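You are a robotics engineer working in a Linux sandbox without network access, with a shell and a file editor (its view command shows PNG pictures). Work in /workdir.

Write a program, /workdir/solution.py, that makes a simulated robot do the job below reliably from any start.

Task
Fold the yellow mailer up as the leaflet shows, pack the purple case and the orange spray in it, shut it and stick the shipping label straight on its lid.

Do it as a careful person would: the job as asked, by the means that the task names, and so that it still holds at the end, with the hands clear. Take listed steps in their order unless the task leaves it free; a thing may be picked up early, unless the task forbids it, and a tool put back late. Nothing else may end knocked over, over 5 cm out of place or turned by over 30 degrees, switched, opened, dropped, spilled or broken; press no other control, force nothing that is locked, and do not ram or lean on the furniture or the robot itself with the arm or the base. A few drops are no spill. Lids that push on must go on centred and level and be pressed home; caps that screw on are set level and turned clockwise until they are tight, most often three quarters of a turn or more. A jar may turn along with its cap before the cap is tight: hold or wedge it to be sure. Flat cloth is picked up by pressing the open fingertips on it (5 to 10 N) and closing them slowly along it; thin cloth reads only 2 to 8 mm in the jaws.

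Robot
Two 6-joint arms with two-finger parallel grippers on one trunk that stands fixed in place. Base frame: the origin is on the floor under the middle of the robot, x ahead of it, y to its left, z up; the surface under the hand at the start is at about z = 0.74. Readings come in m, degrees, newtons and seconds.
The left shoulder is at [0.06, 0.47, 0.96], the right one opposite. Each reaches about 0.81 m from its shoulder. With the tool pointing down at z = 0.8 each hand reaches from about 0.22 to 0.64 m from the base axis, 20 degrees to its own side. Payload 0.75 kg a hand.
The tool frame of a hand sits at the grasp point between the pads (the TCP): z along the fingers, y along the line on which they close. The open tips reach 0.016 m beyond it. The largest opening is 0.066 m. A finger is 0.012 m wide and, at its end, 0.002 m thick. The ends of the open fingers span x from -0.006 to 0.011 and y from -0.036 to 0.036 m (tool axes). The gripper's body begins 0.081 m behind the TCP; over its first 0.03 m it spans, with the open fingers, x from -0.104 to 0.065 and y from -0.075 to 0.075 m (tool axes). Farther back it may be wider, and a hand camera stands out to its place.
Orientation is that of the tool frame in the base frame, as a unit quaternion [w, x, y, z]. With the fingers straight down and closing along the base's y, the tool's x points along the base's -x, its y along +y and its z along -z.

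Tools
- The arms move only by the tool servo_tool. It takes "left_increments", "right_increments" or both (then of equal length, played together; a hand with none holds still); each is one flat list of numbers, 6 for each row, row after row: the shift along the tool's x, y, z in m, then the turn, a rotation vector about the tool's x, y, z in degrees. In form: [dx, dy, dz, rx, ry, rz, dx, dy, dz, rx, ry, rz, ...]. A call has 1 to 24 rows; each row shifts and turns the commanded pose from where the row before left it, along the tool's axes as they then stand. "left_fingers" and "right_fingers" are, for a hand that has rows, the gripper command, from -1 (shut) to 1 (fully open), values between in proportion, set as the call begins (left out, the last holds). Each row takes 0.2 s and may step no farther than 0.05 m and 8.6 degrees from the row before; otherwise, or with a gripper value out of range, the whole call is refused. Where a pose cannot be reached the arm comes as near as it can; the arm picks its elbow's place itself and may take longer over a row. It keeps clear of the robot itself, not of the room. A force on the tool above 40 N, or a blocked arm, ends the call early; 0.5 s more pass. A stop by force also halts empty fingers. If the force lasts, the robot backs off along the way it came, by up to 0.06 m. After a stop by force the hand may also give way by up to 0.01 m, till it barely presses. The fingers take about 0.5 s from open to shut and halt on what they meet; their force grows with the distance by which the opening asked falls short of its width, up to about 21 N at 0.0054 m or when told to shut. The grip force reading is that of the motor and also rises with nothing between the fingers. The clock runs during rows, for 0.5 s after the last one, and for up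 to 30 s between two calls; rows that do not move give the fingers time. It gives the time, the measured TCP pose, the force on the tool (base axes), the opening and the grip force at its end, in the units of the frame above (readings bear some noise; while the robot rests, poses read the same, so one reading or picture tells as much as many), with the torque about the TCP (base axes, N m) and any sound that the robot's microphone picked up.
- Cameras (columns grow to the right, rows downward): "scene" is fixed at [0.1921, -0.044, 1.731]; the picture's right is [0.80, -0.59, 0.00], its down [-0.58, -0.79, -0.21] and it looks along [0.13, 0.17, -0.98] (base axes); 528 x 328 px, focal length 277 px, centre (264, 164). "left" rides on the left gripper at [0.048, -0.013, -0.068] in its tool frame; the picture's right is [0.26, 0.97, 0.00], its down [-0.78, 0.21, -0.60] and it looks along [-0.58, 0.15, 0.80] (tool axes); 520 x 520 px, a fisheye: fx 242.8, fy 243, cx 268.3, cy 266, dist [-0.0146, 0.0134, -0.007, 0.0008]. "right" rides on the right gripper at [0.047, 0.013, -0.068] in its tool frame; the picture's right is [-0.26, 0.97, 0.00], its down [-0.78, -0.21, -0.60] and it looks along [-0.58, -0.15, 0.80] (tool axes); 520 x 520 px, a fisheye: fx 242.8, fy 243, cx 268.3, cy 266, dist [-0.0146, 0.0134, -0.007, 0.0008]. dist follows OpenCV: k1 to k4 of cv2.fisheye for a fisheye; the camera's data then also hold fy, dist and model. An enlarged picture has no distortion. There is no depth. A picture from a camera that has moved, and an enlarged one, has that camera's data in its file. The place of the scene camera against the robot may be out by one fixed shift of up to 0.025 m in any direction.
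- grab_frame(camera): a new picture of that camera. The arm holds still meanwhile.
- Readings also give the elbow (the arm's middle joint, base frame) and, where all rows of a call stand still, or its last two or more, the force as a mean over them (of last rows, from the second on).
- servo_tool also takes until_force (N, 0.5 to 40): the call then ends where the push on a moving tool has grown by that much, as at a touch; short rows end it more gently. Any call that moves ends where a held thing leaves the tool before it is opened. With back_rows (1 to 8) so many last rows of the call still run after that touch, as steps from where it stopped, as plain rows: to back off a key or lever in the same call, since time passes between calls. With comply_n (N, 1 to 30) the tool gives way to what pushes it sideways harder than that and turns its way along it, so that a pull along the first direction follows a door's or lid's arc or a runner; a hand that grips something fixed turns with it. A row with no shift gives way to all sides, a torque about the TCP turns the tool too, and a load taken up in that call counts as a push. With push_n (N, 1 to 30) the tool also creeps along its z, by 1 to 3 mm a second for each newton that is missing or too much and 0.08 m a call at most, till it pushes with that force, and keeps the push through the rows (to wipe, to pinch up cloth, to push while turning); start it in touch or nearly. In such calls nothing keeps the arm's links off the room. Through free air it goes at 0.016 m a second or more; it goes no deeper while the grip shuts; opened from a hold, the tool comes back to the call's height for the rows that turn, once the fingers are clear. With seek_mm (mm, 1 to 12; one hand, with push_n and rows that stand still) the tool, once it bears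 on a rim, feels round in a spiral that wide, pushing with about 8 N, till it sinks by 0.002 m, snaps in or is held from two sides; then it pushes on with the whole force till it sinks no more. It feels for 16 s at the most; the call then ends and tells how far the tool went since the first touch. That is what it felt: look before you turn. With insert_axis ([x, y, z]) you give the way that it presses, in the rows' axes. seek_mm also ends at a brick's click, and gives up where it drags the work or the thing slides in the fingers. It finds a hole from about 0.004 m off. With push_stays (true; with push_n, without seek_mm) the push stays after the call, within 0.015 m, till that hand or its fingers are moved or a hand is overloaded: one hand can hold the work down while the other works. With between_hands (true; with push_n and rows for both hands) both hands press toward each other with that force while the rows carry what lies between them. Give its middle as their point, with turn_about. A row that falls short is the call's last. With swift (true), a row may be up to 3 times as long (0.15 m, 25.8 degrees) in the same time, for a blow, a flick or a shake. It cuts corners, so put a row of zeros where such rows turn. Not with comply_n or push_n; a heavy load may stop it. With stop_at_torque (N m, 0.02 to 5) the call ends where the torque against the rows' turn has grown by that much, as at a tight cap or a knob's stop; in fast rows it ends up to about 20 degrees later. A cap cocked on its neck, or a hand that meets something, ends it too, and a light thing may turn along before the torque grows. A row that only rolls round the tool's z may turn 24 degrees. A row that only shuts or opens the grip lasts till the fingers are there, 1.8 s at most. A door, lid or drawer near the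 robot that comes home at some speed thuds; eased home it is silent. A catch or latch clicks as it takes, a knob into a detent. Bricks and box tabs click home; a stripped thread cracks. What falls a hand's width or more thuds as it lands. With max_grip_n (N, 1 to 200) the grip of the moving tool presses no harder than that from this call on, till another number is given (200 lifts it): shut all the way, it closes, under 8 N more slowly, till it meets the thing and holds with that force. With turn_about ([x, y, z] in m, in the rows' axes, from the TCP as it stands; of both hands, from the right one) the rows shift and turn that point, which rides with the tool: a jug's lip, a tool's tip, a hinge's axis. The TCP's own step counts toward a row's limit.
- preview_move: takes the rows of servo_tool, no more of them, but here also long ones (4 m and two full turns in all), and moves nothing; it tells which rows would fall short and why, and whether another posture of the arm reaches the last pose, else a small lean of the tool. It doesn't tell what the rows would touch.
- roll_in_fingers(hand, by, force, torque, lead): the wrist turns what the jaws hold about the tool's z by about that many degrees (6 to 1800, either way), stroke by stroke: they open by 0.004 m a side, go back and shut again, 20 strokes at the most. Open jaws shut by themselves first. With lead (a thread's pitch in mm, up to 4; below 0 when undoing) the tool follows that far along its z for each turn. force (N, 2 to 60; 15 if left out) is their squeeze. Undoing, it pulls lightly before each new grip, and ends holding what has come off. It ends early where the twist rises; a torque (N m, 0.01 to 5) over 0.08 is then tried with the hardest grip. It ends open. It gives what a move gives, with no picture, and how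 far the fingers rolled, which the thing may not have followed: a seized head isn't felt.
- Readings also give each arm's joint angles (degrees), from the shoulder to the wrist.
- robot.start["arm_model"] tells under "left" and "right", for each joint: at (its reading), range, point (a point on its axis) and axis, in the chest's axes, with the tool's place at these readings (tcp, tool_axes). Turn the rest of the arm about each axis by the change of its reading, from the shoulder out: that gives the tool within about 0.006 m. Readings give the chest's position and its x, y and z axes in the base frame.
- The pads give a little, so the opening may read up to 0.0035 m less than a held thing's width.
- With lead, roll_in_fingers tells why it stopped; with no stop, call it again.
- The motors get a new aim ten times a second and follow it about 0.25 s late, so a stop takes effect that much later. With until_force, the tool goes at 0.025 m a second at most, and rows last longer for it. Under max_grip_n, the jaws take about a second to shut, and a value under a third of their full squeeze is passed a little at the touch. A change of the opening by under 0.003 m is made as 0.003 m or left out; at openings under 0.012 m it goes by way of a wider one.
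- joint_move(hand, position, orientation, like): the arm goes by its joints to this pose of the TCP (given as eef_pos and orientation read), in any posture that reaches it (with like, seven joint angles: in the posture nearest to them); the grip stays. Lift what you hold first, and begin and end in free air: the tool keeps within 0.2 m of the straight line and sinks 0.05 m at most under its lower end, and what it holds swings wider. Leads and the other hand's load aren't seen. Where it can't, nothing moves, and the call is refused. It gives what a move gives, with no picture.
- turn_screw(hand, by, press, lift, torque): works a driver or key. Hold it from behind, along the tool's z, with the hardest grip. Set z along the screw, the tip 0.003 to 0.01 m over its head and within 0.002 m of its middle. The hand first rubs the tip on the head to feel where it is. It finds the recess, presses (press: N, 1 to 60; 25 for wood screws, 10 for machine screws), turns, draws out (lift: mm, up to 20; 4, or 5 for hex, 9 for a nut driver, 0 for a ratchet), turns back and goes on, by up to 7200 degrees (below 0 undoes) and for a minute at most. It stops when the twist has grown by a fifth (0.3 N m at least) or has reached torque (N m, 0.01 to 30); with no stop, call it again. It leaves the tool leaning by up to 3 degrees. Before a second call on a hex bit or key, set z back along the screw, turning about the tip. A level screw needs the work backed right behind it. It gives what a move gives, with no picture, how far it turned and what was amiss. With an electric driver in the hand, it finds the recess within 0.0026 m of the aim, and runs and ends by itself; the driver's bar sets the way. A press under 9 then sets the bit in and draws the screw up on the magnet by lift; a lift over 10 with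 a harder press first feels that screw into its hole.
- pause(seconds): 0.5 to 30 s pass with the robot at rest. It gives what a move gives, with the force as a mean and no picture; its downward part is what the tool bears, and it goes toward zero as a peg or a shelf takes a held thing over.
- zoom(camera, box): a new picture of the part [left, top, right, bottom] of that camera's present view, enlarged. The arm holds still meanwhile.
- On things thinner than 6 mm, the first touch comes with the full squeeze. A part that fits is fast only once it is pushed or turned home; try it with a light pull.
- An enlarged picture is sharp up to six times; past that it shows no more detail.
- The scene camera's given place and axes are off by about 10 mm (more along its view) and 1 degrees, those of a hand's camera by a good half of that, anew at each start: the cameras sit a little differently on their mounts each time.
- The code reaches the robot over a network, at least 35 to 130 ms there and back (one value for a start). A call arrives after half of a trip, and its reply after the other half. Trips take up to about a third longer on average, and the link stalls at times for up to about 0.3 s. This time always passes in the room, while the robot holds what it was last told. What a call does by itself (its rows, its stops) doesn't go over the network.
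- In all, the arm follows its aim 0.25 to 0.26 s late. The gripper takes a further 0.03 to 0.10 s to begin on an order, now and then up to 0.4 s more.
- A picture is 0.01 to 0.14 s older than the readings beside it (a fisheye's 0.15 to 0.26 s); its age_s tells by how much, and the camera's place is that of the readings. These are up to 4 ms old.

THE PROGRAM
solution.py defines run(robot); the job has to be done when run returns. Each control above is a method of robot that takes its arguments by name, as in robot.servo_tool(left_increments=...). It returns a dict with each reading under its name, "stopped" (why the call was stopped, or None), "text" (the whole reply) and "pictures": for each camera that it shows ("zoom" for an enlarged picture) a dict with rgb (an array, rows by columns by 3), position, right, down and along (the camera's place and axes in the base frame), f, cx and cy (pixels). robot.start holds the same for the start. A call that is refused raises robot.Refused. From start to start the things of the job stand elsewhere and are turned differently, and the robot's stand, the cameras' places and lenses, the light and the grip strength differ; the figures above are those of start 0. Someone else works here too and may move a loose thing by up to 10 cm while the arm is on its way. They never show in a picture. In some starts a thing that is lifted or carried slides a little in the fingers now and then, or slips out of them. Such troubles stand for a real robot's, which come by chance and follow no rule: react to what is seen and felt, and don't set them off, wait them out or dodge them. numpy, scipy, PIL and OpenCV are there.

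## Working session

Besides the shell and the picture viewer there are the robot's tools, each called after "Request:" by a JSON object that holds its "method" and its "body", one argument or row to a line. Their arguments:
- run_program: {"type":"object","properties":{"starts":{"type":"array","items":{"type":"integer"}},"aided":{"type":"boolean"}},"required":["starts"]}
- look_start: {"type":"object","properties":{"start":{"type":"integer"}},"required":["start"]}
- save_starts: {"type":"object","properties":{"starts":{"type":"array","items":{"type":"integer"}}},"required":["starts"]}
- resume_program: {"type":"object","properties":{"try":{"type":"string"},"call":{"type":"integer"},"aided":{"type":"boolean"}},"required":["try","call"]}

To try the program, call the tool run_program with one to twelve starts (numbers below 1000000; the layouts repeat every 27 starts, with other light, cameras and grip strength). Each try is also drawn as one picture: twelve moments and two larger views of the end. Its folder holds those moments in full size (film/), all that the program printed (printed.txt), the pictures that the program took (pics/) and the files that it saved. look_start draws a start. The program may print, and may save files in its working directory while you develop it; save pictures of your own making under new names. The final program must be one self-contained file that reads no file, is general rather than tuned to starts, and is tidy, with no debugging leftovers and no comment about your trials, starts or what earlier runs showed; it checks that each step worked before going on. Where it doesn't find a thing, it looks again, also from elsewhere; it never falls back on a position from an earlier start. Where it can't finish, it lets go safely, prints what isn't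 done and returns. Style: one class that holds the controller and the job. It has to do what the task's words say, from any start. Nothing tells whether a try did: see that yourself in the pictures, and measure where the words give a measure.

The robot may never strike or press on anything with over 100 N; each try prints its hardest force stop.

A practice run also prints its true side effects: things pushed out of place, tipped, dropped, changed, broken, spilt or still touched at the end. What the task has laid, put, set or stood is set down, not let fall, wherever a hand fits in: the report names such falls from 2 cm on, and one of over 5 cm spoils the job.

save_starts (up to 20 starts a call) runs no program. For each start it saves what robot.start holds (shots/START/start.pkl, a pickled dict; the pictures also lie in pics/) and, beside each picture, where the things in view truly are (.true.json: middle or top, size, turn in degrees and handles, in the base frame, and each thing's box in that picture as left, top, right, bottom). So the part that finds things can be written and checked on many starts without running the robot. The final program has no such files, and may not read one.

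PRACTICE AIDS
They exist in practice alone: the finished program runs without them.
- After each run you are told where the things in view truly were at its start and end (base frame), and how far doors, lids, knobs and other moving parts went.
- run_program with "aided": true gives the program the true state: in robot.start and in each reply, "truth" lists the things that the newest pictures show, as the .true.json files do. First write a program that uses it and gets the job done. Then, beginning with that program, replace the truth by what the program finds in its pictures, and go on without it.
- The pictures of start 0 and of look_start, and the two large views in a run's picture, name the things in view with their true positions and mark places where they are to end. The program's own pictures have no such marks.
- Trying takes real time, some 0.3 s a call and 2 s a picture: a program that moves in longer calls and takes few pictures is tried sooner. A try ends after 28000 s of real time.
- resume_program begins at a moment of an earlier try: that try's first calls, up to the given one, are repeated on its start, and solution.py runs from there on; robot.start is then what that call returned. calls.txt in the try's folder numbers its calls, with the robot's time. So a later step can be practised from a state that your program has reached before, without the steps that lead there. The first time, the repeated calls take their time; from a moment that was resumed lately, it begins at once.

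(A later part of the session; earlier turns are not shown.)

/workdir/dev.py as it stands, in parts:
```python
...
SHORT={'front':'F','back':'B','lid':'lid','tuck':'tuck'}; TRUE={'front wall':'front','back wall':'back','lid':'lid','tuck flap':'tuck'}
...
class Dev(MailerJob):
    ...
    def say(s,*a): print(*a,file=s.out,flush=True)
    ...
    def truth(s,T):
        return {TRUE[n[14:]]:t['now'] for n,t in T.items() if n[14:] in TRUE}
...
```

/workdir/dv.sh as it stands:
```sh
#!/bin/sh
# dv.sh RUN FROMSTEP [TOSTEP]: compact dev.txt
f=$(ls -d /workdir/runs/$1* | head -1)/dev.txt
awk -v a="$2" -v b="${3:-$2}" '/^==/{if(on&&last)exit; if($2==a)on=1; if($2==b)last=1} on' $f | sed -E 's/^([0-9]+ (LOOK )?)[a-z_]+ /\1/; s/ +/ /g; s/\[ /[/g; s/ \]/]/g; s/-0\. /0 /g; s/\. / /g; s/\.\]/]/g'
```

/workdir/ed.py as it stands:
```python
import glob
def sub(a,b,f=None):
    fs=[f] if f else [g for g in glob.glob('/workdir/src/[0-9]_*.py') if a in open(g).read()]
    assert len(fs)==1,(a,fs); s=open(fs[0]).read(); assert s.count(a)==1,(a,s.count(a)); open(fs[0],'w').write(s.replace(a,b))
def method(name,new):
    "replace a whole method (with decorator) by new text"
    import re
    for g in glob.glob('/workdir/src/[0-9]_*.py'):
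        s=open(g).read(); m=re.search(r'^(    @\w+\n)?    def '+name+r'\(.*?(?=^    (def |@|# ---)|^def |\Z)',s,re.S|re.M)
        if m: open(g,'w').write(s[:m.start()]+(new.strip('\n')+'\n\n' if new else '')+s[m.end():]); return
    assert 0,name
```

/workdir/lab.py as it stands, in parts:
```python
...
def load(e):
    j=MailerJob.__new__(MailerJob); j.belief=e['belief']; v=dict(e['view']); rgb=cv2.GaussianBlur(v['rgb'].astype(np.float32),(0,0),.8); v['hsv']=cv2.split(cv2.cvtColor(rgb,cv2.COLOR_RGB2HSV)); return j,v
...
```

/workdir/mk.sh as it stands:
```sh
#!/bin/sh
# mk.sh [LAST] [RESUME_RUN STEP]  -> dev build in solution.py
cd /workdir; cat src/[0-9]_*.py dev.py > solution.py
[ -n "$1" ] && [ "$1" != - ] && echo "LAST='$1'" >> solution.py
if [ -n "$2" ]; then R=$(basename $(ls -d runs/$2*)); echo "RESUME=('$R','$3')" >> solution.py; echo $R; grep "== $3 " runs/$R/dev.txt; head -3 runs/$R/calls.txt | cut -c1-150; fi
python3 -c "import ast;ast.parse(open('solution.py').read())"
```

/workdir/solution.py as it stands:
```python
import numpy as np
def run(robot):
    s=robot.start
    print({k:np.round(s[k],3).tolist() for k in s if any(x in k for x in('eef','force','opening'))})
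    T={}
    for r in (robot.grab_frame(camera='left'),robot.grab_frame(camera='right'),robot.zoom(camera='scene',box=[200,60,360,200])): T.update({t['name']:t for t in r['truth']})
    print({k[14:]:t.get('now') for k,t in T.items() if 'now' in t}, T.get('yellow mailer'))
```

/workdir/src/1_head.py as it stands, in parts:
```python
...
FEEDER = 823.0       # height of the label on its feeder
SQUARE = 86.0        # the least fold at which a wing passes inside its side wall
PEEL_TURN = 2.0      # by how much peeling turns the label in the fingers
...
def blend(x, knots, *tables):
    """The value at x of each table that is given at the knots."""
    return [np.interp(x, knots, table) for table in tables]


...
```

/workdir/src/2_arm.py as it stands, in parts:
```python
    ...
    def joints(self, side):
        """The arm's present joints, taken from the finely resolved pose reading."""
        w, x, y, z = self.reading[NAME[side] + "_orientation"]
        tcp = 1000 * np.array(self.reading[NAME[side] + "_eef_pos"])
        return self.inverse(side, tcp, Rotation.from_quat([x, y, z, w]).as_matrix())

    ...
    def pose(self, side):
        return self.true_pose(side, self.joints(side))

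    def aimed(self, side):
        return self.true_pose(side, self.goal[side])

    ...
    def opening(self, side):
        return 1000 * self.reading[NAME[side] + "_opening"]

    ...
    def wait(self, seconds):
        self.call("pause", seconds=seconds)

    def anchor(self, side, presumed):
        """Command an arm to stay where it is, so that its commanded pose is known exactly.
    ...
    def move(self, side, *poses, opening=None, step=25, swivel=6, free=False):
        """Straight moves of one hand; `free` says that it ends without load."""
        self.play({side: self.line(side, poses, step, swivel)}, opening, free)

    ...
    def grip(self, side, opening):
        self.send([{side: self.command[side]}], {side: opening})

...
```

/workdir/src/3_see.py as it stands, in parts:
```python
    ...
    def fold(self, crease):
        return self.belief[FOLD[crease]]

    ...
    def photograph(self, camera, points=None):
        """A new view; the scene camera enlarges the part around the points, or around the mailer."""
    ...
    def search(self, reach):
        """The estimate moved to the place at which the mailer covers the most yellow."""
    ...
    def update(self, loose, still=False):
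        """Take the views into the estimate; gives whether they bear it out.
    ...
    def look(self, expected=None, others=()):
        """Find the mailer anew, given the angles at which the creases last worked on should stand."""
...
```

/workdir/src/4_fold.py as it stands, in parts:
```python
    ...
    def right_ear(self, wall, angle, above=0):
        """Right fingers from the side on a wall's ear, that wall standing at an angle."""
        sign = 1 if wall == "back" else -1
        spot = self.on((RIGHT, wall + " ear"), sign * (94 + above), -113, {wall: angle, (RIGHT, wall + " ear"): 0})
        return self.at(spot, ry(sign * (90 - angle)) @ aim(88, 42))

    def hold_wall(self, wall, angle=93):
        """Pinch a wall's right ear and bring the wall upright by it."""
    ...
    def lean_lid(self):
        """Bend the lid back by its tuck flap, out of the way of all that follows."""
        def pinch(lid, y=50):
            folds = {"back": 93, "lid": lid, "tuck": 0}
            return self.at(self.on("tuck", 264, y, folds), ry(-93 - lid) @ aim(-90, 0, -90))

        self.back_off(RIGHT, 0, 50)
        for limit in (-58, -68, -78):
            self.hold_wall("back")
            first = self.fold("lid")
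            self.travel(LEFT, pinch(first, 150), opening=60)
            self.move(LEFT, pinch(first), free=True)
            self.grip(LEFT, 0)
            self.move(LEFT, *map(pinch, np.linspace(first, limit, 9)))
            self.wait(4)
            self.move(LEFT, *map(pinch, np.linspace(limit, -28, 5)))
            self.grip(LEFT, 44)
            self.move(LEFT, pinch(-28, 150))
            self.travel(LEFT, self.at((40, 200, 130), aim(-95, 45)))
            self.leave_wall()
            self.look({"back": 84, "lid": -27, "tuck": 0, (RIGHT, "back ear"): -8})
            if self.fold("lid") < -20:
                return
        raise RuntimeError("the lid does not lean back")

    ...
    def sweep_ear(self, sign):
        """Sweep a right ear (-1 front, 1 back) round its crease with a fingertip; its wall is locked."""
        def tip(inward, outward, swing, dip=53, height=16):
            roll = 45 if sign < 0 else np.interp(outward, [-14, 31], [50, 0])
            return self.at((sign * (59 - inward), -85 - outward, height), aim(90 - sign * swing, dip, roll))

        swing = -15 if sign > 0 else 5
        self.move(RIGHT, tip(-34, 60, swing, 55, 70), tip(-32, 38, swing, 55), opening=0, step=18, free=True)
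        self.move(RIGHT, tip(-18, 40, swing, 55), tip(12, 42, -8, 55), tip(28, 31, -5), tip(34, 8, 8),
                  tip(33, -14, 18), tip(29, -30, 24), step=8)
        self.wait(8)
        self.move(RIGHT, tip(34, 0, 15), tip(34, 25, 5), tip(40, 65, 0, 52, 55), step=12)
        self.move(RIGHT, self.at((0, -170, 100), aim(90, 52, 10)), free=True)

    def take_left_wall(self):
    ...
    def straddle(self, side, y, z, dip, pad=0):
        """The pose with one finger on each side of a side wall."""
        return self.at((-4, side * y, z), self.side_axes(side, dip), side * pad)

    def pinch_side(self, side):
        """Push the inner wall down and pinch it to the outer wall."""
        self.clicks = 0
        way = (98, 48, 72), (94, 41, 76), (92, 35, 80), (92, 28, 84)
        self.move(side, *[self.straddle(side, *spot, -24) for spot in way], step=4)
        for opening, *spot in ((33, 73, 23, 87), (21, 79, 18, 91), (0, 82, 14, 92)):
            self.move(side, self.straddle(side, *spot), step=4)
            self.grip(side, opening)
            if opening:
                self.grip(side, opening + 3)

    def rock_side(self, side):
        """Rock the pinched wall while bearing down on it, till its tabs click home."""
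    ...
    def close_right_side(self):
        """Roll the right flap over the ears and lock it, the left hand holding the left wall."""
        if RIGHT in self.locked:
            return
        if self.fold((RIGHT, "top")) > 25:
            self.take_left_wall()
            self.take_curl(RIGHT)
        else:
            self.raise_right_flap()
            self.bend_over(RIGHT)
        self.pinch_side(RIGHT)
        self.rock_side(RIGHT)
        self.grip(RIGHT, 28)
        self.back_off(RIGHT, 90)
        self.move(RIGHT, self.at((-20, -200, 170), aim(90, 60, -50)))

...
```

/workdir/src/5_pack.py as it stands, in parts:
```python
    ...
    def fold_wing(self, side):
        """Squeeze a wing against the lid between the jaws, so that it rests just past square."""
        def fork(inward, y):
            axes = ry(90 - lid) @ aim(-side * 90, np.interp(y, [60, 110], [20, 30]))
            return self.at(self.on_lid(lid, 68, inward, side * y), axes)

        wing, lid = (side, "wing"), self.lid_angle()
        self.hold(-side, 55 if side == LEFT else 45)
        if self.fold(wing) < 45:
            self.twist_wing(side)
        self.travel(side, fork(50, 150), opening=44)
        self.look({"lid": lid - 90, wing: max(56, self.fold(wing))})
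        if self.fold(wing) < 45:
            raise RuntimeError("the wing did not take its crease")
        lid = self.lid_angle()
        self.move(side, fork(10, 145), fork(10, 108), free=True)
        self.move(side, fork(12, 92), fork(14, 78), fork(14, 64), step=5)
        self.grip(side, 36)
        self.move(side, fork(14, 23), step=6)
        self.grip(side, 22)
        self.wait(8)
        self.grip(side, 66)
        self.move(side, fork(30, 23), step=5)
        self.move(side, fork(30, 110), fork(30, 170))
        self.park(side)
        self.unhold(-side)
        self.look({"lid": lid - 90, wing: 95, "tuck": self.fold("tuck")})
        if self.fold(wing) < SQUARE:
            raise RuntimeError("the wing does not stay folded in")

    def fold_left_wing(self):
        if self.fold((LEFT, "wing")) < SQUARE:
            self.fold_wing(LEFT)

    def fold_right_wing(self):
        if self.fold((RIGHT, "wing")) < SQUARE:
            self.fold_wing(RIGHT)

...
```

Request:
{"method": "resume_program", "body": {
  "try": "089_start1090",
  "call": 247,
  "aided": true
}}

```text
start 1090: the program ran to its end; ended at 497 s after 3 calls; force stops 0; side effects: order box right back ear is still touched; order box left inner is still touched; picture: runs/091_start1090/film.png
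truly, at the start (base frame, m): yellow mailer middle [0.35, 0.126, 0.749], turned -90.0 degrees; purple case middle [0.416, 0.429, 0.759], turned 64.0 degrees; yellow mailer inside top [0.354, 0.126, 0.751], turned -90.0 degrees; orange spray middle [0.572, 0.485, 0.765], turned 80.0 degrees; shipping label middle [0.46, -0.186, 0.823], turned -90.0 degrees; yellow mailer right front ear middle [0.261, 0.015, 0.749], turned to -0.0 degrees (shut 90.0, open 0.0); yellow mailer right outer wall middle [0.35, 0.006, 0.749], turned to 0.0 degrees (shut 90.0, open 0.0); yellow mailer right wall top middle [0.35, -0.029, 0.749], turned to -0.0 degrees (shut 90.0, open 0.0); yellow mailer right inner wall middle [0.35, -0.063, 0.749], turned to -0.0 degrees (shut 90.0, open 0.0); yellow mailer front wall middle [0.26, 0.126, 0.749], turned to 0.0 degrees (shut 90.0, open 0.0); yellow mailer right back ear middle [0.439, 0.015, 0.749], turned to 0.0 degrees (shut 90.0, open 0.0); yellow mailer back wall middle [0.441, 0.126, 0.749], turned to -0.0 degrees (shut 90.0, open 0.0); packing board middle [0.442, 0.126, 0.744], turned -90.0 degrees; yellow mailer left inner wall middle [0.35, 0.315, 0.749], turned to -0.0 degrees (shut 90.0, open 0.0); yellow mailer left wall top middle [0.35, 0.281, 0.749], turned to -0.0 degrees (shut 90.0, open 0.0); yellow mailer left front ear middle [0.261, 0.237, 0.749], turned to -0.0 degrees (shut 90.0, open 0.0)
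truly, at the end (base frame, m): yellow mailer middle [0.393, 0.128, 0.75], turned -92.0 degrees; purple case middle [0.416, 0.429, 0.759], turned 64.0 degrees; yellow mailer inside top [0.397, 0.127, 0.751], turned -92.0 degrees; orange spray middle [0.573, 0.485, 0.765], turned 80.0 degrees; shipping label middle [0.46, -0.186, 0.823], turned -90.0 degrees; yellow mailer left wall top middle [0.396, 0.215, 0.813], turned to 78.0 degrees (shut 90.0, open 0.0); yellow mailer right back ear middle [0.445, 0.014, 0.781], turned to 2.7 degrees (shut 90.0, open 0.0); yellow mailer left inner wall middle [0.395, 0.181, 0.816], turned to 12.1 degrees (shut 90.0, open 0.0); yellow mailer left outer wall middle [0.397, 0.217, 0.781], turned to 87.9 degrees (shut 90.0, open 0.0); yellow mailer left front ear middle [0.363, 0.214, 0.78], turned to 89.4 degrees (shut 90.0, open 0.0); yellow mailer left back ear middle [0.428, 0.211, 0.779], turned to 89.5 degrees (shut 90.0, open 0.0); yellow mailer right outer wall middle [0.388, 0.008, 0.75], turned to 0.0 degrees (shut 90.0, open 0.0); yellow mailer right wall top middle [0.386, -0.027, 0.751], turned to 0.5 degrees (shut 90.0, open 0.0); yellow mailer right lid wing middle [0.473, 0.024, 0.865], turned to -1.2 degrees (shut 90.0, open 0.0); yellow mailer right inner wall middle [0.385, -0.061, 0.751], turned to -0.0 degrees (shut 90.0, open 0.0); yellow mailer left lid wing middle [0.481, 0.225, 0.864], turned to -0.0 degrees (shut 90.0, open 0.0)
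truly, parts that move: yellow mailer right front ear turns from 90 (shut) to 0 (open) degrees: -0 at the start, -69.8 to 0.1 on the way, -11.3 at the end; yellow mailer right outer wall turns from 90 (shut) to 0 (open) degrees: 0 at the start, -0.1 to 1.2 on the way, 0 at the end; yellow mailer right wall top turns from 90 (shut) to 0 (open) degrees: -0 at the start, -0 to 0.6 on the way, 0.5 at the end; yellow mailer right inner wall turns from 90 (shut) to 0 (open) degrees: -0 at the start, -0 to -0 on the way, -0 at the end; yellow mailer front wall turns from 90 (shut) to 0 (open) degrees: 0 at the start, 0 to 160 on the way, 89 at the end; yellow mailer right back ear turns from 90 (shut) to 0 (open) degrees: 0 at the start, -26.7 to 3.1 on the way, 2.7 at the end; yellow mailer back wall turns from 90 (shut) to 0 (open) degrees: -0 at the start, -0 to 147.3 on the way, 80 at the end; yellow mailer left inner wall turns from 90 (shut) to 0 (open) degrees: -0 at the start, -0 to 15.1 on the way, 12.1 at the end
{'left_eef_pos': [0.386, 0.206, 0.822], 'left_ft_force': [-1.0, 0.5, 5.4], 'left_opening': 0.048, 'left_grip_force': 0.7, 'right_eef_pos': [0.43, 0.005, 0.791], 'right_ft_force': [12.3, 9.9, -8.9], 'right_opening': 0.002, 'right_grip_force': 33.6}
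{'left wall top': 77.9, 'right back ear': 2.7, 'left inner wall': 12.1, 'left outer wall': 87.9, 'left front ear': 89.4, 'left back ear': 89.5, 'right outer wall': 0.0, 'right wall top': 0.5, 'right lid wing': -1.2, 'right inner wall': -0.0, 'left lid wing': -0.0} {'name': 'yellow mailer', 'centre': [0.393, 0.128, 0.75], 'size': [0.176, 0.118, 0.003], 'yaw': -92.0, 'tilt': 0, 'foot_top_z': [0.748, 0.752]}
```

```bash
cd /workdir && for r in 084_start16 090_start1090; do sh dv.sh $r fold_right_wing | awk '/LOOK/{n++} n>=1&&n<=2' | cut -c1-150 | head -14; done; python3 - <<'E'
import pickle,glob
for r in ['084_start16','090_start1090','090_start1105','086_start29','086_start34']:
    L=pickle.load(open(f'/workdir/runs/{r}/log.pkl','rb'))
    for st,h in(('fold_left_wing','left'),('fold_right_wing','right')):
        P=[i for i,e in enumerate(L) if e['stage']==st and e['control']=='pause' and .018<L[i]['r'][h+'_opening']<.03]
        print(r,h,[(round(L[i]['r'][h+'_opening']*1e3,1),L[i]['r'][h+'_grip_force'],L[i-2]['r'][h+'_grip_force'],L[i-3]['r'][h+'_grip_force']) for i in P])
E
```

```text
431 LOOK 0.92 0.5s [396.1 90.7 -0.1] err [0 -0.4 0.1] lid=-25 Lt=90/82 Li=90/97 Rw=58/56 Rt=90/81
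432 r[81 -104 141] e[1 2 8]f F[-14 -9 2] op44.2 M[0 0.4 -0.1]
433 r[79 -63 143] e[3 0 8] F[-9 -10 3] op44.2 M[0 0.4 -0.1] Rw=111 lid=-29
434 r[79 -62 144] e[3 1 9] F[-8 -7 4] op36.5 M[0 0.4 -0.1] Rw=115 lid=-27
435 r[79 -20 142] e[3 2 7] F[-10 -6 4] op44.2 M[1 0.4 -0.1] Rw=123 lid=-29
436 r[80 -20 142] e[4 2 7] F[-14 -9 3] op43.5 M[1 0.4 -0.1]
438 r[80 -19 141] e[4 3 6] F[1 2 2] op65.9 M[1 0.4 0.9] Rw=73
439 r[63 -21 151] e[1 1 9] F[17 12 -6] op65.9 M[1 0.4 0.9] lid=-23
440 r[64 -166 149] e[2 3 8] F[13 8 -5] op65.9 M[1 0.4 0.9]
441 r[0 -196 197] e[0 1 6]f F[11 8 0] op65.9 M[1 0.4 0.9]
442 l[-23 184 155] e[-1 -1 0] F[6 -2 -6] op55.8 M[1 0.4 0.9] Lt=82
445 LOOK 0.95 0.4s [397.1 90.2 0.3] err [0 -0.9 -0.5] lid=-23 tuck=47 Lt=90/82 Li=90/97 Rw=74/73 Rt=90/81 Ri=90/98
END fold_right_wing 445 t868 [396 92 1] Rw=73 lid=-23
432 LOOK 0.92 0.9s [394.4 92.4 2.2] err [-0.3 -1.2 -0.4] lid=-28 Rw=52/55 Rt=88/82
433 r[83 -107 133] e[0 -1 1]f F[-16 -11 4] op44.3 M[0.3 1.2 0.4]
434 r[80 -63 134] e[0 -1 0] F[-15 -13 4] op44.6 M[0.3 1.2 0.4] Rw=112 lid=-32
435 r[81 -63 134] e[1 0 0] F[-12 -10 4] op36.7 M[0.3 1.2 0.4] Rw=116
436 r[80 -21 132] e[0 1 -2] F[-8 -8 4] op34.2 M[0.3 1.2 0.4] Rw=144 lid=-30
437 r[78 -19 130] e[-2 3 -4] F[-4 -4 2] op20.5 M[-2.7 -0.8 -1.6] Rw=160 lid=-27
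439 r[78 -18 130] e[-2 3 -4] F[-13 -10 2] op65.9 M[-2.7 -0.8 -1.6] lid=-28 Rw=124
440 r[66 -21 143] e[0 0 1] F[19 14 -6] op65.5 M[-2.7 -0.8 -1.6] Rw=95
441 r[68 -167 141] e[2 1 0] F[15 9 -6] op65.5 M[-2.7 -1.8 -1.6]
442 r[1 -195 193] e[1 1 1]f F[13 10 1] op65.5 M[-2.7 -1.8 -1.6]
443 l[-23 185 153] e[-1 0 -2] F[10 -2 -5] op55.8 M[-1.7 -0.8 -0.6] Rt=82
446 LOOK 0.95 0.8s [392.3 91 1.3] err [-0.4 -0.6 -0.3] lid=-29 tuck=54 Rw=85/95 Rt=88/82 Ri=90/97
TROUBLE 446 the wing does not stay folded in
END fold_right_wing 446 t851 [388 92 2] Li=91 Lt=88 Rw=95
084_start16 left [(20.3, 1.3, 1.1, 0.7)]
084_start16 right []
090_start1090 left [(22.0, 1.1, 0.8, 1.0)]
090_start1090 right [(20.9, 0.6, 0.7, 1.0), (22.3, 0.6, 0.9, 0.0)]
090_start1105 left [(20.3, 0.8, 1.1, 0.7)]
090_start1105 right [(22.1, 1.2, 1.6, 0.3), (21.7, 0.9, 1.3, 0.4)]
086_start29 left [(20.6, 0.8, 0.9, 0.8)]
086_start29 right [(21.9, 2.0, 4.2, 0.5)]
086_start34 left [(20.4, 0.3, 1.1, 0.6)]
086_start34 right [(22.4, 1.0, 0.6, 1.0)]
```

Request:
{"method": "resume_program", "body": {
  "try": "089_start1090",
  "call": 248,
  "aided": true
}}

```text
start 1090: the program ran to its end; ended at 499 s after 3 calls; force stops 1, the hardest at 40 N; side effects: order box right back ear is still touched; order box left inner is still touched; picture: runs/092_start1090/film.png
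truly, at the start (base frame, m): yellow mailer middle [0.35, 0.126, 0.749], turned -90.0 degrees; purple case middle [0.416, 0.429, 0.759], turned 64.0 degrees; yellow mailer inside top [0.354, 0.126, 0.751], turned -90.0 degrees; orange spray middle [0.572, 0.485, 0.765], turned 80.0 degrees; shipping label middle [0.46, -0.186, 0.823], turned -90.0 degrees; yellow mailer right front ear middle [0.261, 0.015, 0.749], turned to -0.0 degrees (shut 90.0, open 0.0); yellow mailer right outer wall middle [0.35, 0.006, 0.749], turned to 0.0 degrees (shut 90.0, open 0.0); yellow mailer right wall top middle [0.35, -0.029, 0.749], turned to -0.0 degrees (shut 90.0, open 0.0); yellow mailer right inner wall middle [0.35, -0.063, 0.749], turned to -0.0 degrees (shut 90.0, open 0.0); yellow mailer front wall middle [0.26, 0.126, 0.749], turned to 0.0 degrees (shut 90.0, open 0.0); yellow mailer right back ear middle [0.439, 0.015, 0.749], turned to 0.0 degrees (shut 90.0, open 0.0); yellow mailer back wall middle [0.441, 0.126, 0.749], turned to -0.0 degrees (shut 90.0, open 0.0); packing board middle [0.442, 0.126, 0.744], turned -90.0 degrees; yellow mailer left inner wall middle [0.35, 0.315, 0.749], turned to -0.0 degrees (shut 90.0, open 0.0); yellow mailer left wall top middle [0.35, 0.281, 0.749], turned to -0.0 degrees (shut 90.0, open 0.0); yellow mailer left front ear middle [0.261, 0.237, 0.749], turned to -0.0 degrees (shut 90.0, open 0.0)
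truly, at the end (base frame, m): yellow mailer middle [0.398, 0.126, 0.751], turned -93.0 degrees; purple case middle [0.416, 0.429, 0.759], turned 64.0 degrees; yellow mailer inside top [0.402, 0.126, 0.753], turned -93.0 degrees; orange spray middle [0.573, 0.485, 0.765], turned 80.0 degrees; shipping label middle [0.46, -0.186, 0.823], turned -90.0 degrees; yellow mailer left wall top middle [0.401, 0.211, 0.814], turned to 92.1 degrees (shut 90.0, open 0.0); yellow mailer left inner wall middle [0.4, 0.178, 0.806], turned to 14.1 degrees (shut 90.0, open 0.0); yellow mailer right back ear middle [0.449, 0.012, 0.782], turned to 2.7 degrees (shut 90.0, open 0.0); yellow mailer left outer wall middle [0.402, 0.214, 0.783], turned to 89.0 degrees (shut 90.0, open 0.0); yellow mailer left front ear middle [0.369, 0.212, 0.781], turned to 89.5 degrees (shut 90.0, open 0.0); yellow mailer left back ear middle [0.434, 0.209, 0.781], turned to 89.5 degrees (shut 90.0, open 0.0); yellow mailer right outer wall middle [0.392, 0.006, 0.751], turned to 0.2 degrees (shut 90.0, open 0.0); yellow mailer right wall top middle [0.39, -0.029, 0.751], turned to 0.5 degrees (shut 90.0, open 0.0); yellow mailer right lid wing middle [0.476, 0.021, 0.866], turned to -1.2 degrees (shut 90.0, open 0.0); yellow mailer front wall middle [0.338, 0.129, 0.781], turned to 89.0 degrees (shut 90.0, open 0.0); yellow mailer right inner wall middle [0.388, -0.063, 0.751], turned to -0.0 degrees (shut 90.0, open 0.0)
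truly, parts that move: yellow mailer right front ear turns from 90 (shut) to 0 (open) degrees: -0 at the start, -0 to -0 on the way, -0 at the end; yellow mailer right outer wall turns from 90 (shut) to 0 (open) degrees: 0 at the start, 0 to 0.2 on the way, 0.2 at the end; yellow mailer right wall top turns from 90 (shut) to 0 (open) degrees: -0 at the start, -0 to 0.5 on the way, 0.5 at the end; yellow mailer right inner wall turns from 90 (shut) to 0 (open) degrees: -0 at the start, -0 to -0 on the way, -0 at the end; yellow mailer front wall turns from 90 (shut) to 0 (open) degrees: 0 at the start, 0 to 89 on the way, 89 at the end; yellow mailer right back ear turns from 90 (shut) to 0 (open) degrees: 0 at the start, 0 to 2.8 on the way, 2.7 at the end; yellow mailer back wall turns from 90 (shut) to 0 (open) degrees: -0 at the start, -0 to -0 on the way, -0 at the end; yellow mailer left inner wall turns from 90 (shut) to 0 (open) degrees: -0 at the start, -0 to 14.1 on the way, 14.1 at the end
{'left_eef_pos': [0.395, 0.197, 0.814], 'left_ft_force': [8.6, -6.9, -5.5], 'left_opening': 0.048, 'left_grip_force': 0.9, 'right_eef_pos': [0.433, 0.003, 0.792], 'right_ft_force': [1.5, 1.6, 1.4], 'right_opening': 0.002, 'right_grip_force': 33.6}
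{'left wall top': 92.2, 'left inner wall': 14.1, 'right back ear': 2.7, 'left outer wall': 89.0, 'left front ear': 89.5, 'left back ear': 89.5, 'right outer wall': 0.2, 'right wall top': 0.5, 'right lid wing': -1.2, 'front wall': 89.0, 'right inner wall': -0.0} {'name': 'yellow mailer', 'centre': [0.398, 0.126, 0.751], 'size': [0.176, 0.118, 0.003], 'yaw': -93.0, 'tilt': 1, 'foot_top_z': [0.748, 0.754]}
```

```bash
cd /workdir && cat > e3.py <<'E'
from ed import *
method('pinch_side','''
    def push_in(self, side):
        """Push the inner wall down into the tray; gives whether it went, and comes back up if not."""
        for depth in np.linspace(0, 3, 7):
            y, z, dip = blend(depth, range(4), [98, 94, 92, 92], [48, 41, 35, 28], [72, 76, 80, 84])
            self.move(side, self.straddle(side, y, z, dip, -24), step=4)
            if self.pose(side)[0][2] - self.aimed(side)[0][2] > 7.5:
                self.move(side, self.straddle(side, 98, 53, 70, -24), step=4)
                return False
        return True

    def pinch_side(self, side):
        """Pinch the inner wall to the outer wall."""
        self.clicks = 0
        for opening, *spot in ((33, 73, 23, 87), (21, 79, 18, 91), (0, 82, 14, 92)):
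            self.move(side, self.straddle(side, *spot), step=4)
            self.grip(side, opening)
            if opening:
                self.grip(side, opening + 3)
''')
sub('''        self.hold_wall("back")
        self.pinch_side(LEFT)
''','''        self.hold_wall("back", 90)
        for angle in (90, 87, 84):   # a back wall that leans in catches the inner wall's edge
            self.move(RIGHT, self.right_ear("back", angle, -2))
            if self.push_in(LEFT):
                break
        else:
            raise RuntimeError("the left inner wall does not go down")
        self.move(RIGHT, self.right_ear("back", 93, -2))
        self.pinch_side(LEFT)
''')
sub('''        self.pinch_side(RIGHT)
''','''        if not any(self.push_in(RIGHT) for _ in range(2)):
            raise RuntimeError("the right inner wall does not go down")
        self.pinch_side(RIGHT)
''')
E
python3 e3.py; cat > tail1.py <<'E'
def run(robot):
    s=Dev(robot); d=pickle.load(open('/workdir/runs/090_start1090/snap_close_left_side.pkl','rb')); s.__dict__.update(d); s.stage='x'
    s.goal={h:s.joints(h) for h in HANDS}; s.jaws={LEFT:48,RIGHT:0}
    for h in HANDS: s.anchor(h,s.joints(h))
    s.belief[[FOLD['back'],FOLD[RIGHT,'back ear']]]=93,0
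    s.belief[:2]+=(s.pose(LEFT)[0]-s.straddle(LEFT,53,69,70,24)[0])[:2]-[1,-2]
    off=s.pose(RIGHT)[0]-s.right_ear('back',93,-2)[0]; s.say(s.place,off)
    def ear(a): p,R=s.right_ear('back',a,-2); return p+off,R
    def B(): s.photograph(SCENE); s.photograph(RIGHT); s.say({SHORT[k]:v for k,v in s.truth(s.seen).items() if k in('back','front',(1,'inner'),(1,'top'))})
    B()
    for a in (93,90,87):
        s.move(RIGHT,ear(a)); B(); ok=s.push_in(LEFT); s.say('PUSH',a,ok)
        if ok: break
    s.move(RIGHT,ear(93)); s.pinch_side(LEFT); s.rock_side(LEFT)
E
sh mk.sh -; cat tail1.py >> solution.py
```

```text
(no output)
```

Request:
{"method": "resume_program", "body": {
  "try": "089_start1090",
  "call": 247,
  "aided": true
}}

```text
start 1090: the program crashed; ended at 545 s after 41 calls; force stops 0; side effects: order box right back ear is still touched; picture: runs/093_start1090/film.png
truly, at the start (base frame, m): yellow mailer middle [0.35, 0.126, 0.749], turned -90.0 degrees; purple case middle [0.416, 0.429, 0.759], turned 64.0 degrees; yellow mailer inside top [0.354, 0.126, 0.751], turned -90.0 degrees; orange spray middle [0.572, 0.485, 0.765], turned 80.0 degrees; shipping label middle [0.46, -0.186, 0.823], turned -90.0 degrees; yellow mailer right front ear middle [0.261, 0.015, 0.749], turned to -0.0 degrees (shut 90.0, open 0.0); yellow mailer right outer wall middle [0.35, 0.006, 0.749], turned to 0.0 degrees (shut 90.0, open 0.0); yellow mailer right wall top middle [0.35, -0.029, 0.749], turned to -0.0 degrees (shut 90.0, open 0.0); yellow mailer right inner wall middle [0.35, -0.063, 0.749], turned to -0.0 degrees (shut 90.0, open 0.0); yellow mailer front wall middle [0.26, 0.126, 0.749], turned to 0.0 degrees (shut 90.0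, open 0.0); yellow mailer right back ear middle [0.439, 0.015, 0.749], turned to 0.0 degrees (shut 90.0, open 0.0); yellow mailer back wall middle [0.441, 0.126, 0.749], turned to -0.0 degrees (shut 90.0, open 0.0); packing board middle [0.442, 0.126, 0.744], turned -90.0 degrees; yellow mailer left inner wall middle [0.35, 0.315, 0.749], turned to -0.0 degrees (shut 90.0, open 0.0); yellow mailer left wall top middle [0.35, 0.281, 0.749], turned to -0.0 degrees (shut 90.0, open 0.0); yellow mailer left front ear middle [0.261, 0.237, 0.749], turned to -0.0 degrees (shut 90.0, open 0.0)
truly, at the end (base frame, m): yellow mailer middle [0.391, 0.131, 0.749], turned -91.0 degrees; purple case middle [0.417, 0.435, 0.759], turned 65.0 degrees; yellow mailer inside top [0.395, 0.13, 0.751], turned -91.0 degrees; orange spray middle [0.573, 0.485, 0.765], turned 80.0 degrees; shipping label middle [0.46, -0.186, 0.823], turned -90.0 degrees; yellow mailer right back ear middle [0.445, 0.019, 0.78], turned to 5.1 degrees (shut 90.0, open 0.0); yellow mailer right outer wall middle [0.389, 0.011, 0.75], turned to 0.1 degrees (shut 90.0, open 0.0); yellow mailer right wall top middle [0.389, -0.024, 0.75], turned to 0.5 degrees (shut 90.0, open 0.0); yellow mailer right lid wing middle [0.474, 0.029, 0.864], turned to -1.2 degrees (shut 90.0, open 0.0); yellow mailer right inner wall middle [0.388, -0.059, 0.75], turned to -0.0 degrees (shut 90.0, open 0.0); yellow mailer left wall top middle [0.394, 0.266, 0.795], turned to 44.5 degrees (shut 90.0, open 0.0); yellow mailer right front ear middle [0.325, 0.021, 0.78], turned to -11.5 degrees (shut 90.0, open 0.0); yellow mailer left inner wall middle [0.394, 0.266, 0.83], turned to 2.6 degrees (shut 90.0, open 0.0); yellow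 mailer back wall middle [0.449, 0.13, 0.781], turned to 92.3 degrees (shut 90.0, open 0.0); packing board middle [0.442, 0.126, 0.744], turned -90.0 degrees; yellow mailer left outer wall middle [0.393, 0.242, 0.771], turned to 42.1 degrees (shut 90.0, open 0.0)
truly, parts that move: yellow mailer right front ear turns from 90 (shut) to 0 (open) degrees: -0 at the start, -11.5 to -0 on the way, -11.5 at the end; yellow mailer right outer wall turns from 90 (shut) to 0 (open) degrees: 0 at the start, 0 to 0.1 on the way, 0.1 at the end; yellow mailer right wall top turns from 90 (shut) to 0 (open) degrees: -0 at the start, -0 to 0.5 on the way, 0.5 at the end; yellow mailer right inner wall turns from 90 (shut) to 0 (open) degrees: -0 at the start, -0 to -0 on the way, -0 at the end; yellow mailer front wall turns from 90 (shut) to 0 (open) degrees: 0 at the start, 0 to 0 on the way, 0 at the end; yellow mailer right back ear turns from 90 (shut) to 0 (open) degrees: 0 at the start, -2.6 to 6.1 on the way, 5.1 at the end; yellow mailer back wall turns from 90 (shut) to 0 (open) degrees: -0 at the start, -0 to 92.3 on the way, 92.3 at the end; yellow mailer left inner wall turns from 90 (shut) to 0 (open) degrees: -0 at the start, -0 to 12.1 on the way, 2.6 at the end
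Traceback (most recent call last):
  File "solution.py", line 1913, in run
    s.move(RIGHT,ear(93)); s.pinch_side(LEFT); s.rock_side(LEFT)
                                               ~~~~~~~~~~~^^^^^^
  File "solution.py", line 1870, in rock_side
    n=s.n; super().rock_side(h); s.say(s.n,'NOTE rocks',s.n-n-1)
           ~~~~~~~~~~~~~~~~~^^^
  File "solution.py", line 1197, in rock_side
    raise RuntimeError(f"the {NAME[side]} side wall did not lock")
RuntimeError: the left side wall did not lock
```

```bash
cd /workdir && cat runs/093*/dev.txt | sed -E 's/^[0-9]+ x //' | cut -c1-130 | head -50
```

```text
[407.8 300.1  -4.7] [ -10.9 -173.6    0.6]
{'Li': 2.6, 'B': 91.7, 'Lt': 44.7}
r[60 -283 38] e[0 2 0] F[-11 -7 4] op1.8 M[-16. -171.5 4.4] tilt2 Rbe=6 Li=3 B=91 Lt=45 lid=-30
{'Li': 2.6, 'B': 91.2, 'Lt': 44.6}
l[-9 76 56] e[-1 1 0] F[11 -1 -5] op47.9 M[-13. -170.5 4.4] tilt1
l[-10 73 52] e[-3 0 1] F[-1 1 4] op47.9 M[-13. -169.5 4.4] tilt1 Lo=42
l[-9 70 48] e[-2 0 1] F[2 1 4] op47.9 M[-13. -169.5 4.4] tilt1
l[-12 69 43] e[-4 0 0] F[-7 2 4] op47.9 M[-13. -169.5 4.4] tilt1
l[-11 68 39] e[-3 0 0] F[-7 3 3] op47.9 M[-13. -169.5 4.4] tilt1
l[-10 68 35] e[-3 0 0] F[-9 3 4] op47.9 M[-13. -169.5 4.4] tilt1
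l[-10 68 30] e[-2 0 0] F[-9 3 4] op47.9 M[-13. -169.5 4.4] tilt1
PUSH 93 True
r[62 -282 37] e[2 3 0] F[-4 -3 4] op1.8 M[-13. -169.5 4.4] tilt1
l[-8 72 24] e[-1 -1 1] F[-6 2 4] op47.9 M[-13. -169.5 4.4] tilt1
l[-8 72 22] e[-1 -1 -1] F[-9 2 3] op33.1 M[-13. -169.5 4.4] tilt1
l[-8 72 23] e[0 -1 0] F[-10 2 3] op36.0 M[-12. -169.5 4.4] tilt1
l[-9 79 19] e[-1 0 1] F[-9 3 3] op36.0 M[-12. -169.5 4.4] tilt1
l[-7 79 18] e[0 0 0] F[-4 2 4] op20.9 M[-12. -169.5 3.4] tilt1
l[-7 79 18] e[0 0 0] F[-4 1 3] op24.1 M[-12. -169.5 3.4] tilt1
l[-8 81 15] e[0 -1 1] F[-3 1 5] op24.1 M[-12. -169.5 3.4] tilt1
l[-8 81 15] e[0 -1 1] F[-3 1 4] op0.0 M[-12. -169.5 3.4] tilt1
l[-7 89 8] e[0 -1 2] F[0 -2 9] op0.0 M[-12. -169.5 3.4] tilt1
l[-9 89 0] e[-2 0 1] F[-9 4 4] op0.0 M[-12. -169.5 3.4] tilt1
l[-9 85 0] e[-2 0 1] F[10 -3 -7] op0.0 M[-12. -169.5 3.4] tilt1
l[-9 85 0] e[-2 0 1] F[8 -3 -6] op15.8 M[-12. -169.5 3.4] tilt1
l[-9 81 23] e[-2 -1 -1] F[-1 1 -9] op15.8 M[-12. -169.5 3.4] tilt1
l[-9 81 24] e[-2 -1 0] F[-1 0 -8] op0.0 M[-12. -169.5 3.4] tilt1
l[-8 90 15] e[-1 0 0] F[3 0 5] op0.0 M[-12. -169.5 3.4] tilt1
l[-9 90 7] e[-2 0 0] F[-10 4 3] op0.0 M[-12. -169.5 3.4]
l[-8 86 7] e[-1 1 1] F[11 -2 -7] op0.0 M[-12. -169.5 3.4]
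l[-9 86 7] e[-1 1 1] F[10 -3 -7] op15.8 M[-12. -169.5 3.4]
l[-10 81 23] e[-3 -1 -1] F[0 2 -8] op15.8 M[-12. -169.5 3.4]
l[-10 80 24] e[-2 -2 0] F[-1 -1 -8] op0.0 M[-12. -169.5 3.4]
l[-9 89 14] e[-2 0 0] F[2 0 4] op0.0 M[-12. -169.5 3.4]
l[-9 89 6] e[-2 0 0] F[-9 4 3] op0.0 M[-12. -169.5 3.4]
l[-10 84 5] e[-2 -1 1] F[11 -4 -6] op0.0 M[-12. -169.5 3.4]
l[-9 85 6] e[-2 0 1] F[7 -2 -7] op15.8 M[-12. -169.5 3.4]
l[-10 82 24] e[-2 0 0] F[-1 0 -8] op15.8 M[-12. -169.5 3.4]
l[-9 82 24] e[-2 0 0] F[1 1 -8] op0.0 M[-12. -169.5 3.4]
```

```bash
cd /workdir && sed -i "s/s.__dict__.update(d);/d.pop('reading'); s.__dict__.update(d);/" tail1.py && sh mk.sh -; cat tail1.py >> solution.py
```

```text
(no output)
```

Request:
{"method": "resume_program", "body": {
  "try": "089_start1090",
  "call": 247,
  "aided": true
}}

```text
start 1090: the program ran to its end; ended at 526 s after 32 calls; force stops 0; side effects: order box right back ear is still touched; order box left side is still touched; order box left inner is still touched; picture: runs/094_start1090/film.png
truly, at the start (base frame, m): yellow mailer middle [0.35, 0.126, 0.749], turned -90.0 degrees; purple case middle [0.416, 0.429, 0.759], turned 64.0 degrees; yellow mailer inside top [0.354, 0.126, 0.751], turned -90.0 degrees; orange spray middle [0.572, 0.485, 0.765], turned 80.0 degrees; shipping label middle [0.46, -0.186, 0.823], turned -90.0 degrees; yellow mailer right front ear middle [0.261, 0.015, 0.749], turned to -0.0 degrees (shut 90.0, open 0.0); yellow mailer right outer wall middle [0.35, 0.006, 0.749], turned to 0.0 degrees (shut 90.0, open 0.0); yellow mailer right wall top middle [0.35, -0.029, 0.749], turned to -0.0 degrees (shut 90.0, open 0.0); yellow mailer right inner wall middle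 [0.35, -0.063, 0.749], turned to -0.0 degrees (shut 90.0, open 0.0); yellow mailer front wall middle [0.26, 0.126, 0.749], turned to 0.0 degrees (shut 90.0, open 0.0); yellow mailer right back ear middle [0.439, 0.015, 0.749], turned to 0.0 degrees (shut 90.0, open 0.0); yellow mailer back wall middle [0.441, 0.126, 0.749], turned to -0.0 degrees (shut 90.0, open 0.0); packing board middle [0.442, 0.126, 0.744], turned -90.0 degrees; yellow mailer left inner wall middle [0.35, 0.315, 0.749], turned to -0.0 degrees (shut 90.0, open 0.0); yellow mailer left wall top middle [0.35, 0.281, 0.749], turned to -0.0 degrees (shut 90.0, open 0.0); yellow mailer left front ear middle [0.261, 0.237, 0.749], turned to -0.0 degrees (shut 90.0, open 0.0)
truly, at the end (base frame, m): yellow mailer middle [0.395, 0.127, 0.754], turned -93.0 degrees; purple case middle [0.416, 0.429, 0.759], turned 64.0 degrees; yellow mailer inside top [0.399, 0.127, 0.755], turned -93.0 degrees; orange spray middle [0.573, 0.485, 0.765], turned 80.0 degrees; shipping label middle [0.46, -0.186, 0.823], turned -90.0 degrees; yellow mailer left inner wall middle [0.399, 0.21, 0.783], turned to 100.3 degrees (shut 90.0, open 0.0); yellow mailer left outer wall middle [0.4, 0.216, 0.781], turned to 90.3 degrees (shut 90.0, open 0.0); yellow mailer left front ear middle [0.366, 0.215, 0.78], turned to 89.8 degrees (shut 90.0, open 0.0); yellow mailer right back ear middle [0.445, 0.015, 0.789], turned to 3.7 degrees (shut 90.0, open 0.0); yellow mailer left wall top middle [0.399, 0.214, 0.813], turned to 80.1 degrees (shut 90.0, open 0.0); yellow mailer left back ear middle [0.431, 0.211, 0.78], turned to 89.8 degrees (shut 90.0, open 0.0); yellow mailer right outer wall middle [0.388, 0.007, 0.759],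 turned to 0.0 degrees (shut 90.0, open 0.0); yellow mailer right wall top middle [0.386, -0.027, 0.761], turned to 0.5 degrees (shut 90.0, open 0.0); yellow mailer right lid wing middle [0.475, 0.027, 0.872], turned to -1.2 degrees (shut 90.0, open 0.0); yellow mailer right inner wall middle [0.384, -0.062, 0.763], turned to -0.0 degrees (shut 90.0, open 0.0); yellow mailer front wall middle [0.335, 0.132, 0.785], turned to 89.0 degrees (shut 90.0, open 0.0)
truly, parts that move: yellow mailer right front ear turns from 90 (shut) to 0 (open) degrees: -0 at the start, -0 to -0 on the way, -0 at the end; yellow mailer right outer wall turns from 90 (shut) to 0 (open) degrees: 0 at the start, 0 to 0 on the way, 0 at the end; yellow mailer right wall top turns from 90 (shut) to 0 (open) degrees: -0 at the start, -0 to 0.5 on the way, 0.5 at the end; yellow mailer right inner wall turns from 90 (shut) to 0 (open) degrees: -0 at the start, -0 to -0 on the way, -0 at the end; yellow mailer front wall turns from 90 (shut) to 0 (open) degrees: 0 at the start, 0 to 89 on the way, 89 at the end; yellow mailer right back ear turns from 90 (shut) to 0 (open) degrees: 0 at the start, 0 to 4.4 on the way, 3.7 at the end; yellow mailer back wall turns from 90 (shut) to 0 (open) degrees: -0 at the start, -0 to -0 on the way, -0 at the end; yellow mailer left inner wall turns from 90 (shut) to 0 (open) degrees: -0 at the start, -0 to 110.3 on the way, 100.3 at the end
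```

```bash
cd /workdir && cat runs/094*/dev.txt | sed -E 's/^[0-9]+ x //; s/ M\[[^]]*\]//' | cut -c1-130 | head -36
```

```text
[392.7 124.7  -4.7] [ 6.  -0.5 -1.1]
{'Lt': 78.5, 'Li': 11.4}
r[63 -111 35] e[-1 0 -1] F[13 10 -9] op1.8 Lt=78 Rbe=4 Li=11 Lo=88 Lfe=89 Lbe=90
{'Lt': 78.5, 'Li': 10.7}
l[-7 75 59] e[1 0 3] F[-7 6 6] op48.2 Lt=81 F=89
l[-6 75 59] e[2 2 8] F[-12 11 12] op47.5 Li=13
l[-9 75 63] e[-2 -1 2] F[10 -7 -5] op47.9 Lt=77 Li=9
PUSH 93 False
r[63 -111 37] e[-2 0 1] F[-10 -10 4] op1.8 tilt1
{'Lt': 76.4, 'Li': 8.8, 'F': 89.0}
l[-8 74 58] e[-1 -1 2] F[-8 7 4] op48.2 Lt=84
l[-8 73 53] e[0 0 2] F[-10 7 2] op47.9 Lt=89 Lo=90
l[-8 71 48] e[0 0 1] F[-8 7 4] op47.9 Lt=96
l[-8 70 45] e[-1 1 2] F[-7 7 5] op48.2 Lt=99 Li=12
l[-8 69 41] e[0 1 2] F[-8 8 4] op48.2 Li=15
l[-7 69 37] e[0 1 3] F[-9 8 6] op48.2 Li=20
l[-7 69 33] e[0 1 2] F[-8 10 6] op48.2 Li=26
PUSH 90 True
r[63 -110 36] e[0 0 0] F[12 8 -8] op1.8 tilt1
l[-8 72 25] e[0 -1 2] F[-8 6 4] op48.2 tilt1 Li=36
l[-7 75 24] e[1 2 1] F[-3 5 7] op31.3 tilt1 Li=51
l[-7 75 24] e[0 2 1] F[-7 8 5] op34.6 tilt1 Li=48
l[-8 77 21] e[-1 -2 3] F[-8 7 4] op37.1 tilt1 Li=50
l[-7 80 20] e[1 1 2] F[-5 5 7] op24.5 tilt1 Li=63 Lt=97
l[-7 80 20] e[1 1 2] F[-4 7 9] op22.7 tilt1 Li=73 Lt=90
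l[-7 81 20] e[1 -1 6] F[-4 5 12] op21.2 tilt1 Li=80 Lt=85
l[-6 85 19] e[2 3 5] F[-9 12 12] op8.6 Li=110 Lt=70
l[-5 85 19] e[2 0 8] F[6 -5 3] op9.4 tilt3
263 HEARD heard: click, click
l[-4 87 18] e[4 2 8] F[-12 14 13] op9.7 tilt3 Li=100 Lt=80
l[-7 88 18] e[1 3 1] F[11 -8 -7] op8.6 tilt3
264 NOTE rocks 2
```

```bash
cd /workdir && cat > e4.py <<'E'
from ed import *
sub('''SQUARE = 86.0        # the least fold at which a wing passes inside its side wall''','''FOLDED_IN = 79.0     # a wing that is seen beyond this angle has stayed folded in''')
sub('''        self.wait(8)
        self.grip(side, 66)
''','''        self.wait(8)
        squeezed = self.opening(side) < 28
        self.grip(side, 66)
''')
sub('''        self.look({"lid": lid - 90, wing: 95, "tuck": self.fold("tuck")})
        if self.fold(wing) < SQUARE:
''','''        self.look({"lid": lid - 90, wing: 95 if squeezed else 70, "tuck": self.fold("tuck")})
        if self.fold(wing) < FOLDED_IN:
''')
sub('(LEFT, "wing")) < SQUARE','(LEFT, "wing")) < FOLDED_IN'); sub('(RIGHT, "wing")) < SQUARE','(RIGHT, "wing")) < FOLDED_IN')
E
python3 e4.py; python3 - <<'E'
import glob,re,collections
D=collections.defaultdict(list); Q=collections.defaultdict(list)
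K={'crease_walls':['F','B'],'raise_front':['F'],'raise_back':['B'],'lean_lid':['lid'],'fold_left_ears':['Lbe'],'crease_left_side':['Lo'],'fold_right_ears':['Rfe','Rbe'],'fold_tuck':['tuck'],'fold_left_wing':['Lw'],'fold_right_wing':['Rw'],'shut_lid':['lid']}
for f in glob.glob('/workdir/runs/08[2-46]*/dev.txt')+glob.glob('/workdir/runs/090*/dev.txt'):
    last={}
    for l in open(f):
        if ' LOOK ' in l:
            w=l.split(); Q[w[2]].append(float(w[3]) if w[3]!='FAIL' else 0); last[w[2]]=l
    for st,ks in K.items():
        for k in ks:
            m=re.search(r' '+k+r'=(-?\d+)',last.get(st,''))
            if m: D[st,k].append(int(m[1]))
for k,v in D.items(): v.sort(); print(k[0],k[1],v[:3],v[len(v)//2],v[-2:],end='; ')
print(); print({k:sorted(v)[:2] for k,v in Q.items()})
E
```

```text
crease_walls F [35, 36, 36] 40 [41, 41]; crease_walls B [42, 42, 42] 43 [44, 44]; raise_front F [92, 92, 94] 95 [96, 97]; raise_back B [86, 86, 86] 87 [88, 89]; lean_lid lid [-30, -30, -30] -29 [-27, -26]; fold_left_ears Lbe [80, 83, 84] 86 [88, 89]; crease_left_side Lo [21, 22, 22] 24 [26, 27]; fold_right_ears Rfe [74, 79, 79] 83 [85, 85]; fold_right_ears Rbe [78, 79, 79] 80 [86, 91]; fold_tuck tuck [51, 52, 53] 53 [56, 56]; fold_left_wing Lw [93, 95, 95] 97 [99, 99]; fold_right_wing Rw [74, 87, 88] 93 [94, 95]; shut_lid lid [54, 84, 88] 91 [92, 92]; 
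{'calibrate': [0.67, 0.73], 'clear_room': [0.92, 0.93], 'crease_walls': [0.69, 0.7], 'square_up': [0.77, 0.79], 'raise_front': [0.64, 0.67], 'raise_back': [0.77, 0.78], 'lean_lid': [0.76, 0.77], 'fold_left_ears': [0.75, 0.76], 'crease_left_side': [0.78, 0.81], 'fold_right_ears': [0.71, 0.72], 'close_right_side': [0.74, 0.75], 'pack_case': [0.88, 0.88], 'pack_spray': [0.88, 0.88], 'fold_tuck': [0.87, 0.88], 'fold_left_wing': [0.87, 0.89], 'fold_right_wing': [0.88, 0.89], 'shut_lid': [0.77, 0.91], 'stick_label': [0.63, 0.67], 'close_left_side': [0.84], 'set_tray': [0.89, 0.89]}
```

```bash
cd /workdir && for st in stick_label raise_front crease_walls; do echo $st; for f in runs/08[2-46]*/dev.txt runs/090*/dev.txt; do grep " LOOK $st" $f | awk '{printf "%s ",$4}' | sed 's/0\././g; s/ $//'; printf "|"; done; echo; done; grep -l "LOOK stick_label 0.6" runs/0[89]*/dev.txt; grep -h "LOOK stick_label 0.6\|LOOK raise_front 0.6\|LOOK shut_lid 0.7" runs/0[89]*/dev.txt | cut -c1-200
```

```text
stick_label
.96|.96|.97|.96|.97|.96|.97 .97|.96 .96|.97 .96|.97 .97|.97 .97|.97 .96|.97 .96|.97 .97|.80 .72 .63 .74 .67|.97 .97|.97 .96|.96 .96|.97 .97|.97 .96|.96 .97||.97 .96||.96 .97 .96 .97 .96|.97 .97|.96 .96|.97 .97|
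raise_front
.79 .78|.73 .83|.75 .84|.74 .81|.79 .85|.77 .81|.72 .81|.73 .76|.74 .77|.74 .80|.67 .76|.79 .81|.75 .82|.71 .85 .79|.72 .79|.64 .72|.69 .76|.69 .81|.78 .81|.75 .78|.77 .91 .79 .81|.70 .83|.79 .86|.74 .79|.83 .77|.73 .79|.81 .88|.75 .81|
crease_walls
.88 .82 .83|.92 .76 .87|.90 .79 .81|.88 .80 .84|.92 .76 .85|.90 .82 .84|.92 .79 .79|.92 .76 .80|.93 .75 .85|.92 .77 .80|.93 .83 .80|.93 .80 .87|.93 .80 .86|.92 .77 .79|.86 .81 .88|.90 .69 .80|.91 .74 .77|.91 .80 .82|.92 .84 .88|.90 .70 .85|.88 .81 .86|.89 .81 .83|.92 .79 .85|.93 .78 .83|.94 .76 .86|.93 .95 .76 .87|.93 .75 .86|.90 .76 .87|
runs/084_start16/dev.txt
115 LOOK raise_front 0.67 1.0s [380.8  84.8  -0.8] err [0.5 0.2 0.1]
464 LOOK shut_lid 0.77 4.0s [310.9  96.8   2.6] err [-0.2 -0.3 -0.2] lid=89/-0 tuck=88/74 Lt=90/82 Li=90/97 Rt=89/94
499 LOOK stick_label 0.63 1.8s [315.3  54.2   0.1] err [-0.7 -0.9  0.3] B=71/90 lid=102/2 tuck=70/111 Lt=90/82 Li=90/97
523 LOOK stick_label 0.67 1.9s [315.6  52.4   2.5] err [-0.5 -1.7 -0.3] B=76/90 lid=104/6 Lt=91/82 Rbe=66/90 Rt=80/94 Ri=92/86
116 LOOK raise_front 0.64 2.0s [382.8 130.7  -0.8] err [0.3 0.2 0.1]
115 LOOK raise_front 0.69 2.0s [382.6  82.   -0.2] err [ 0.7 -0.7  0. ]
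115 LOOK raise_front 0.69 2.0s [382.8  75.4  -0.5] err [ 0.6 -0.1 -0.3]
```

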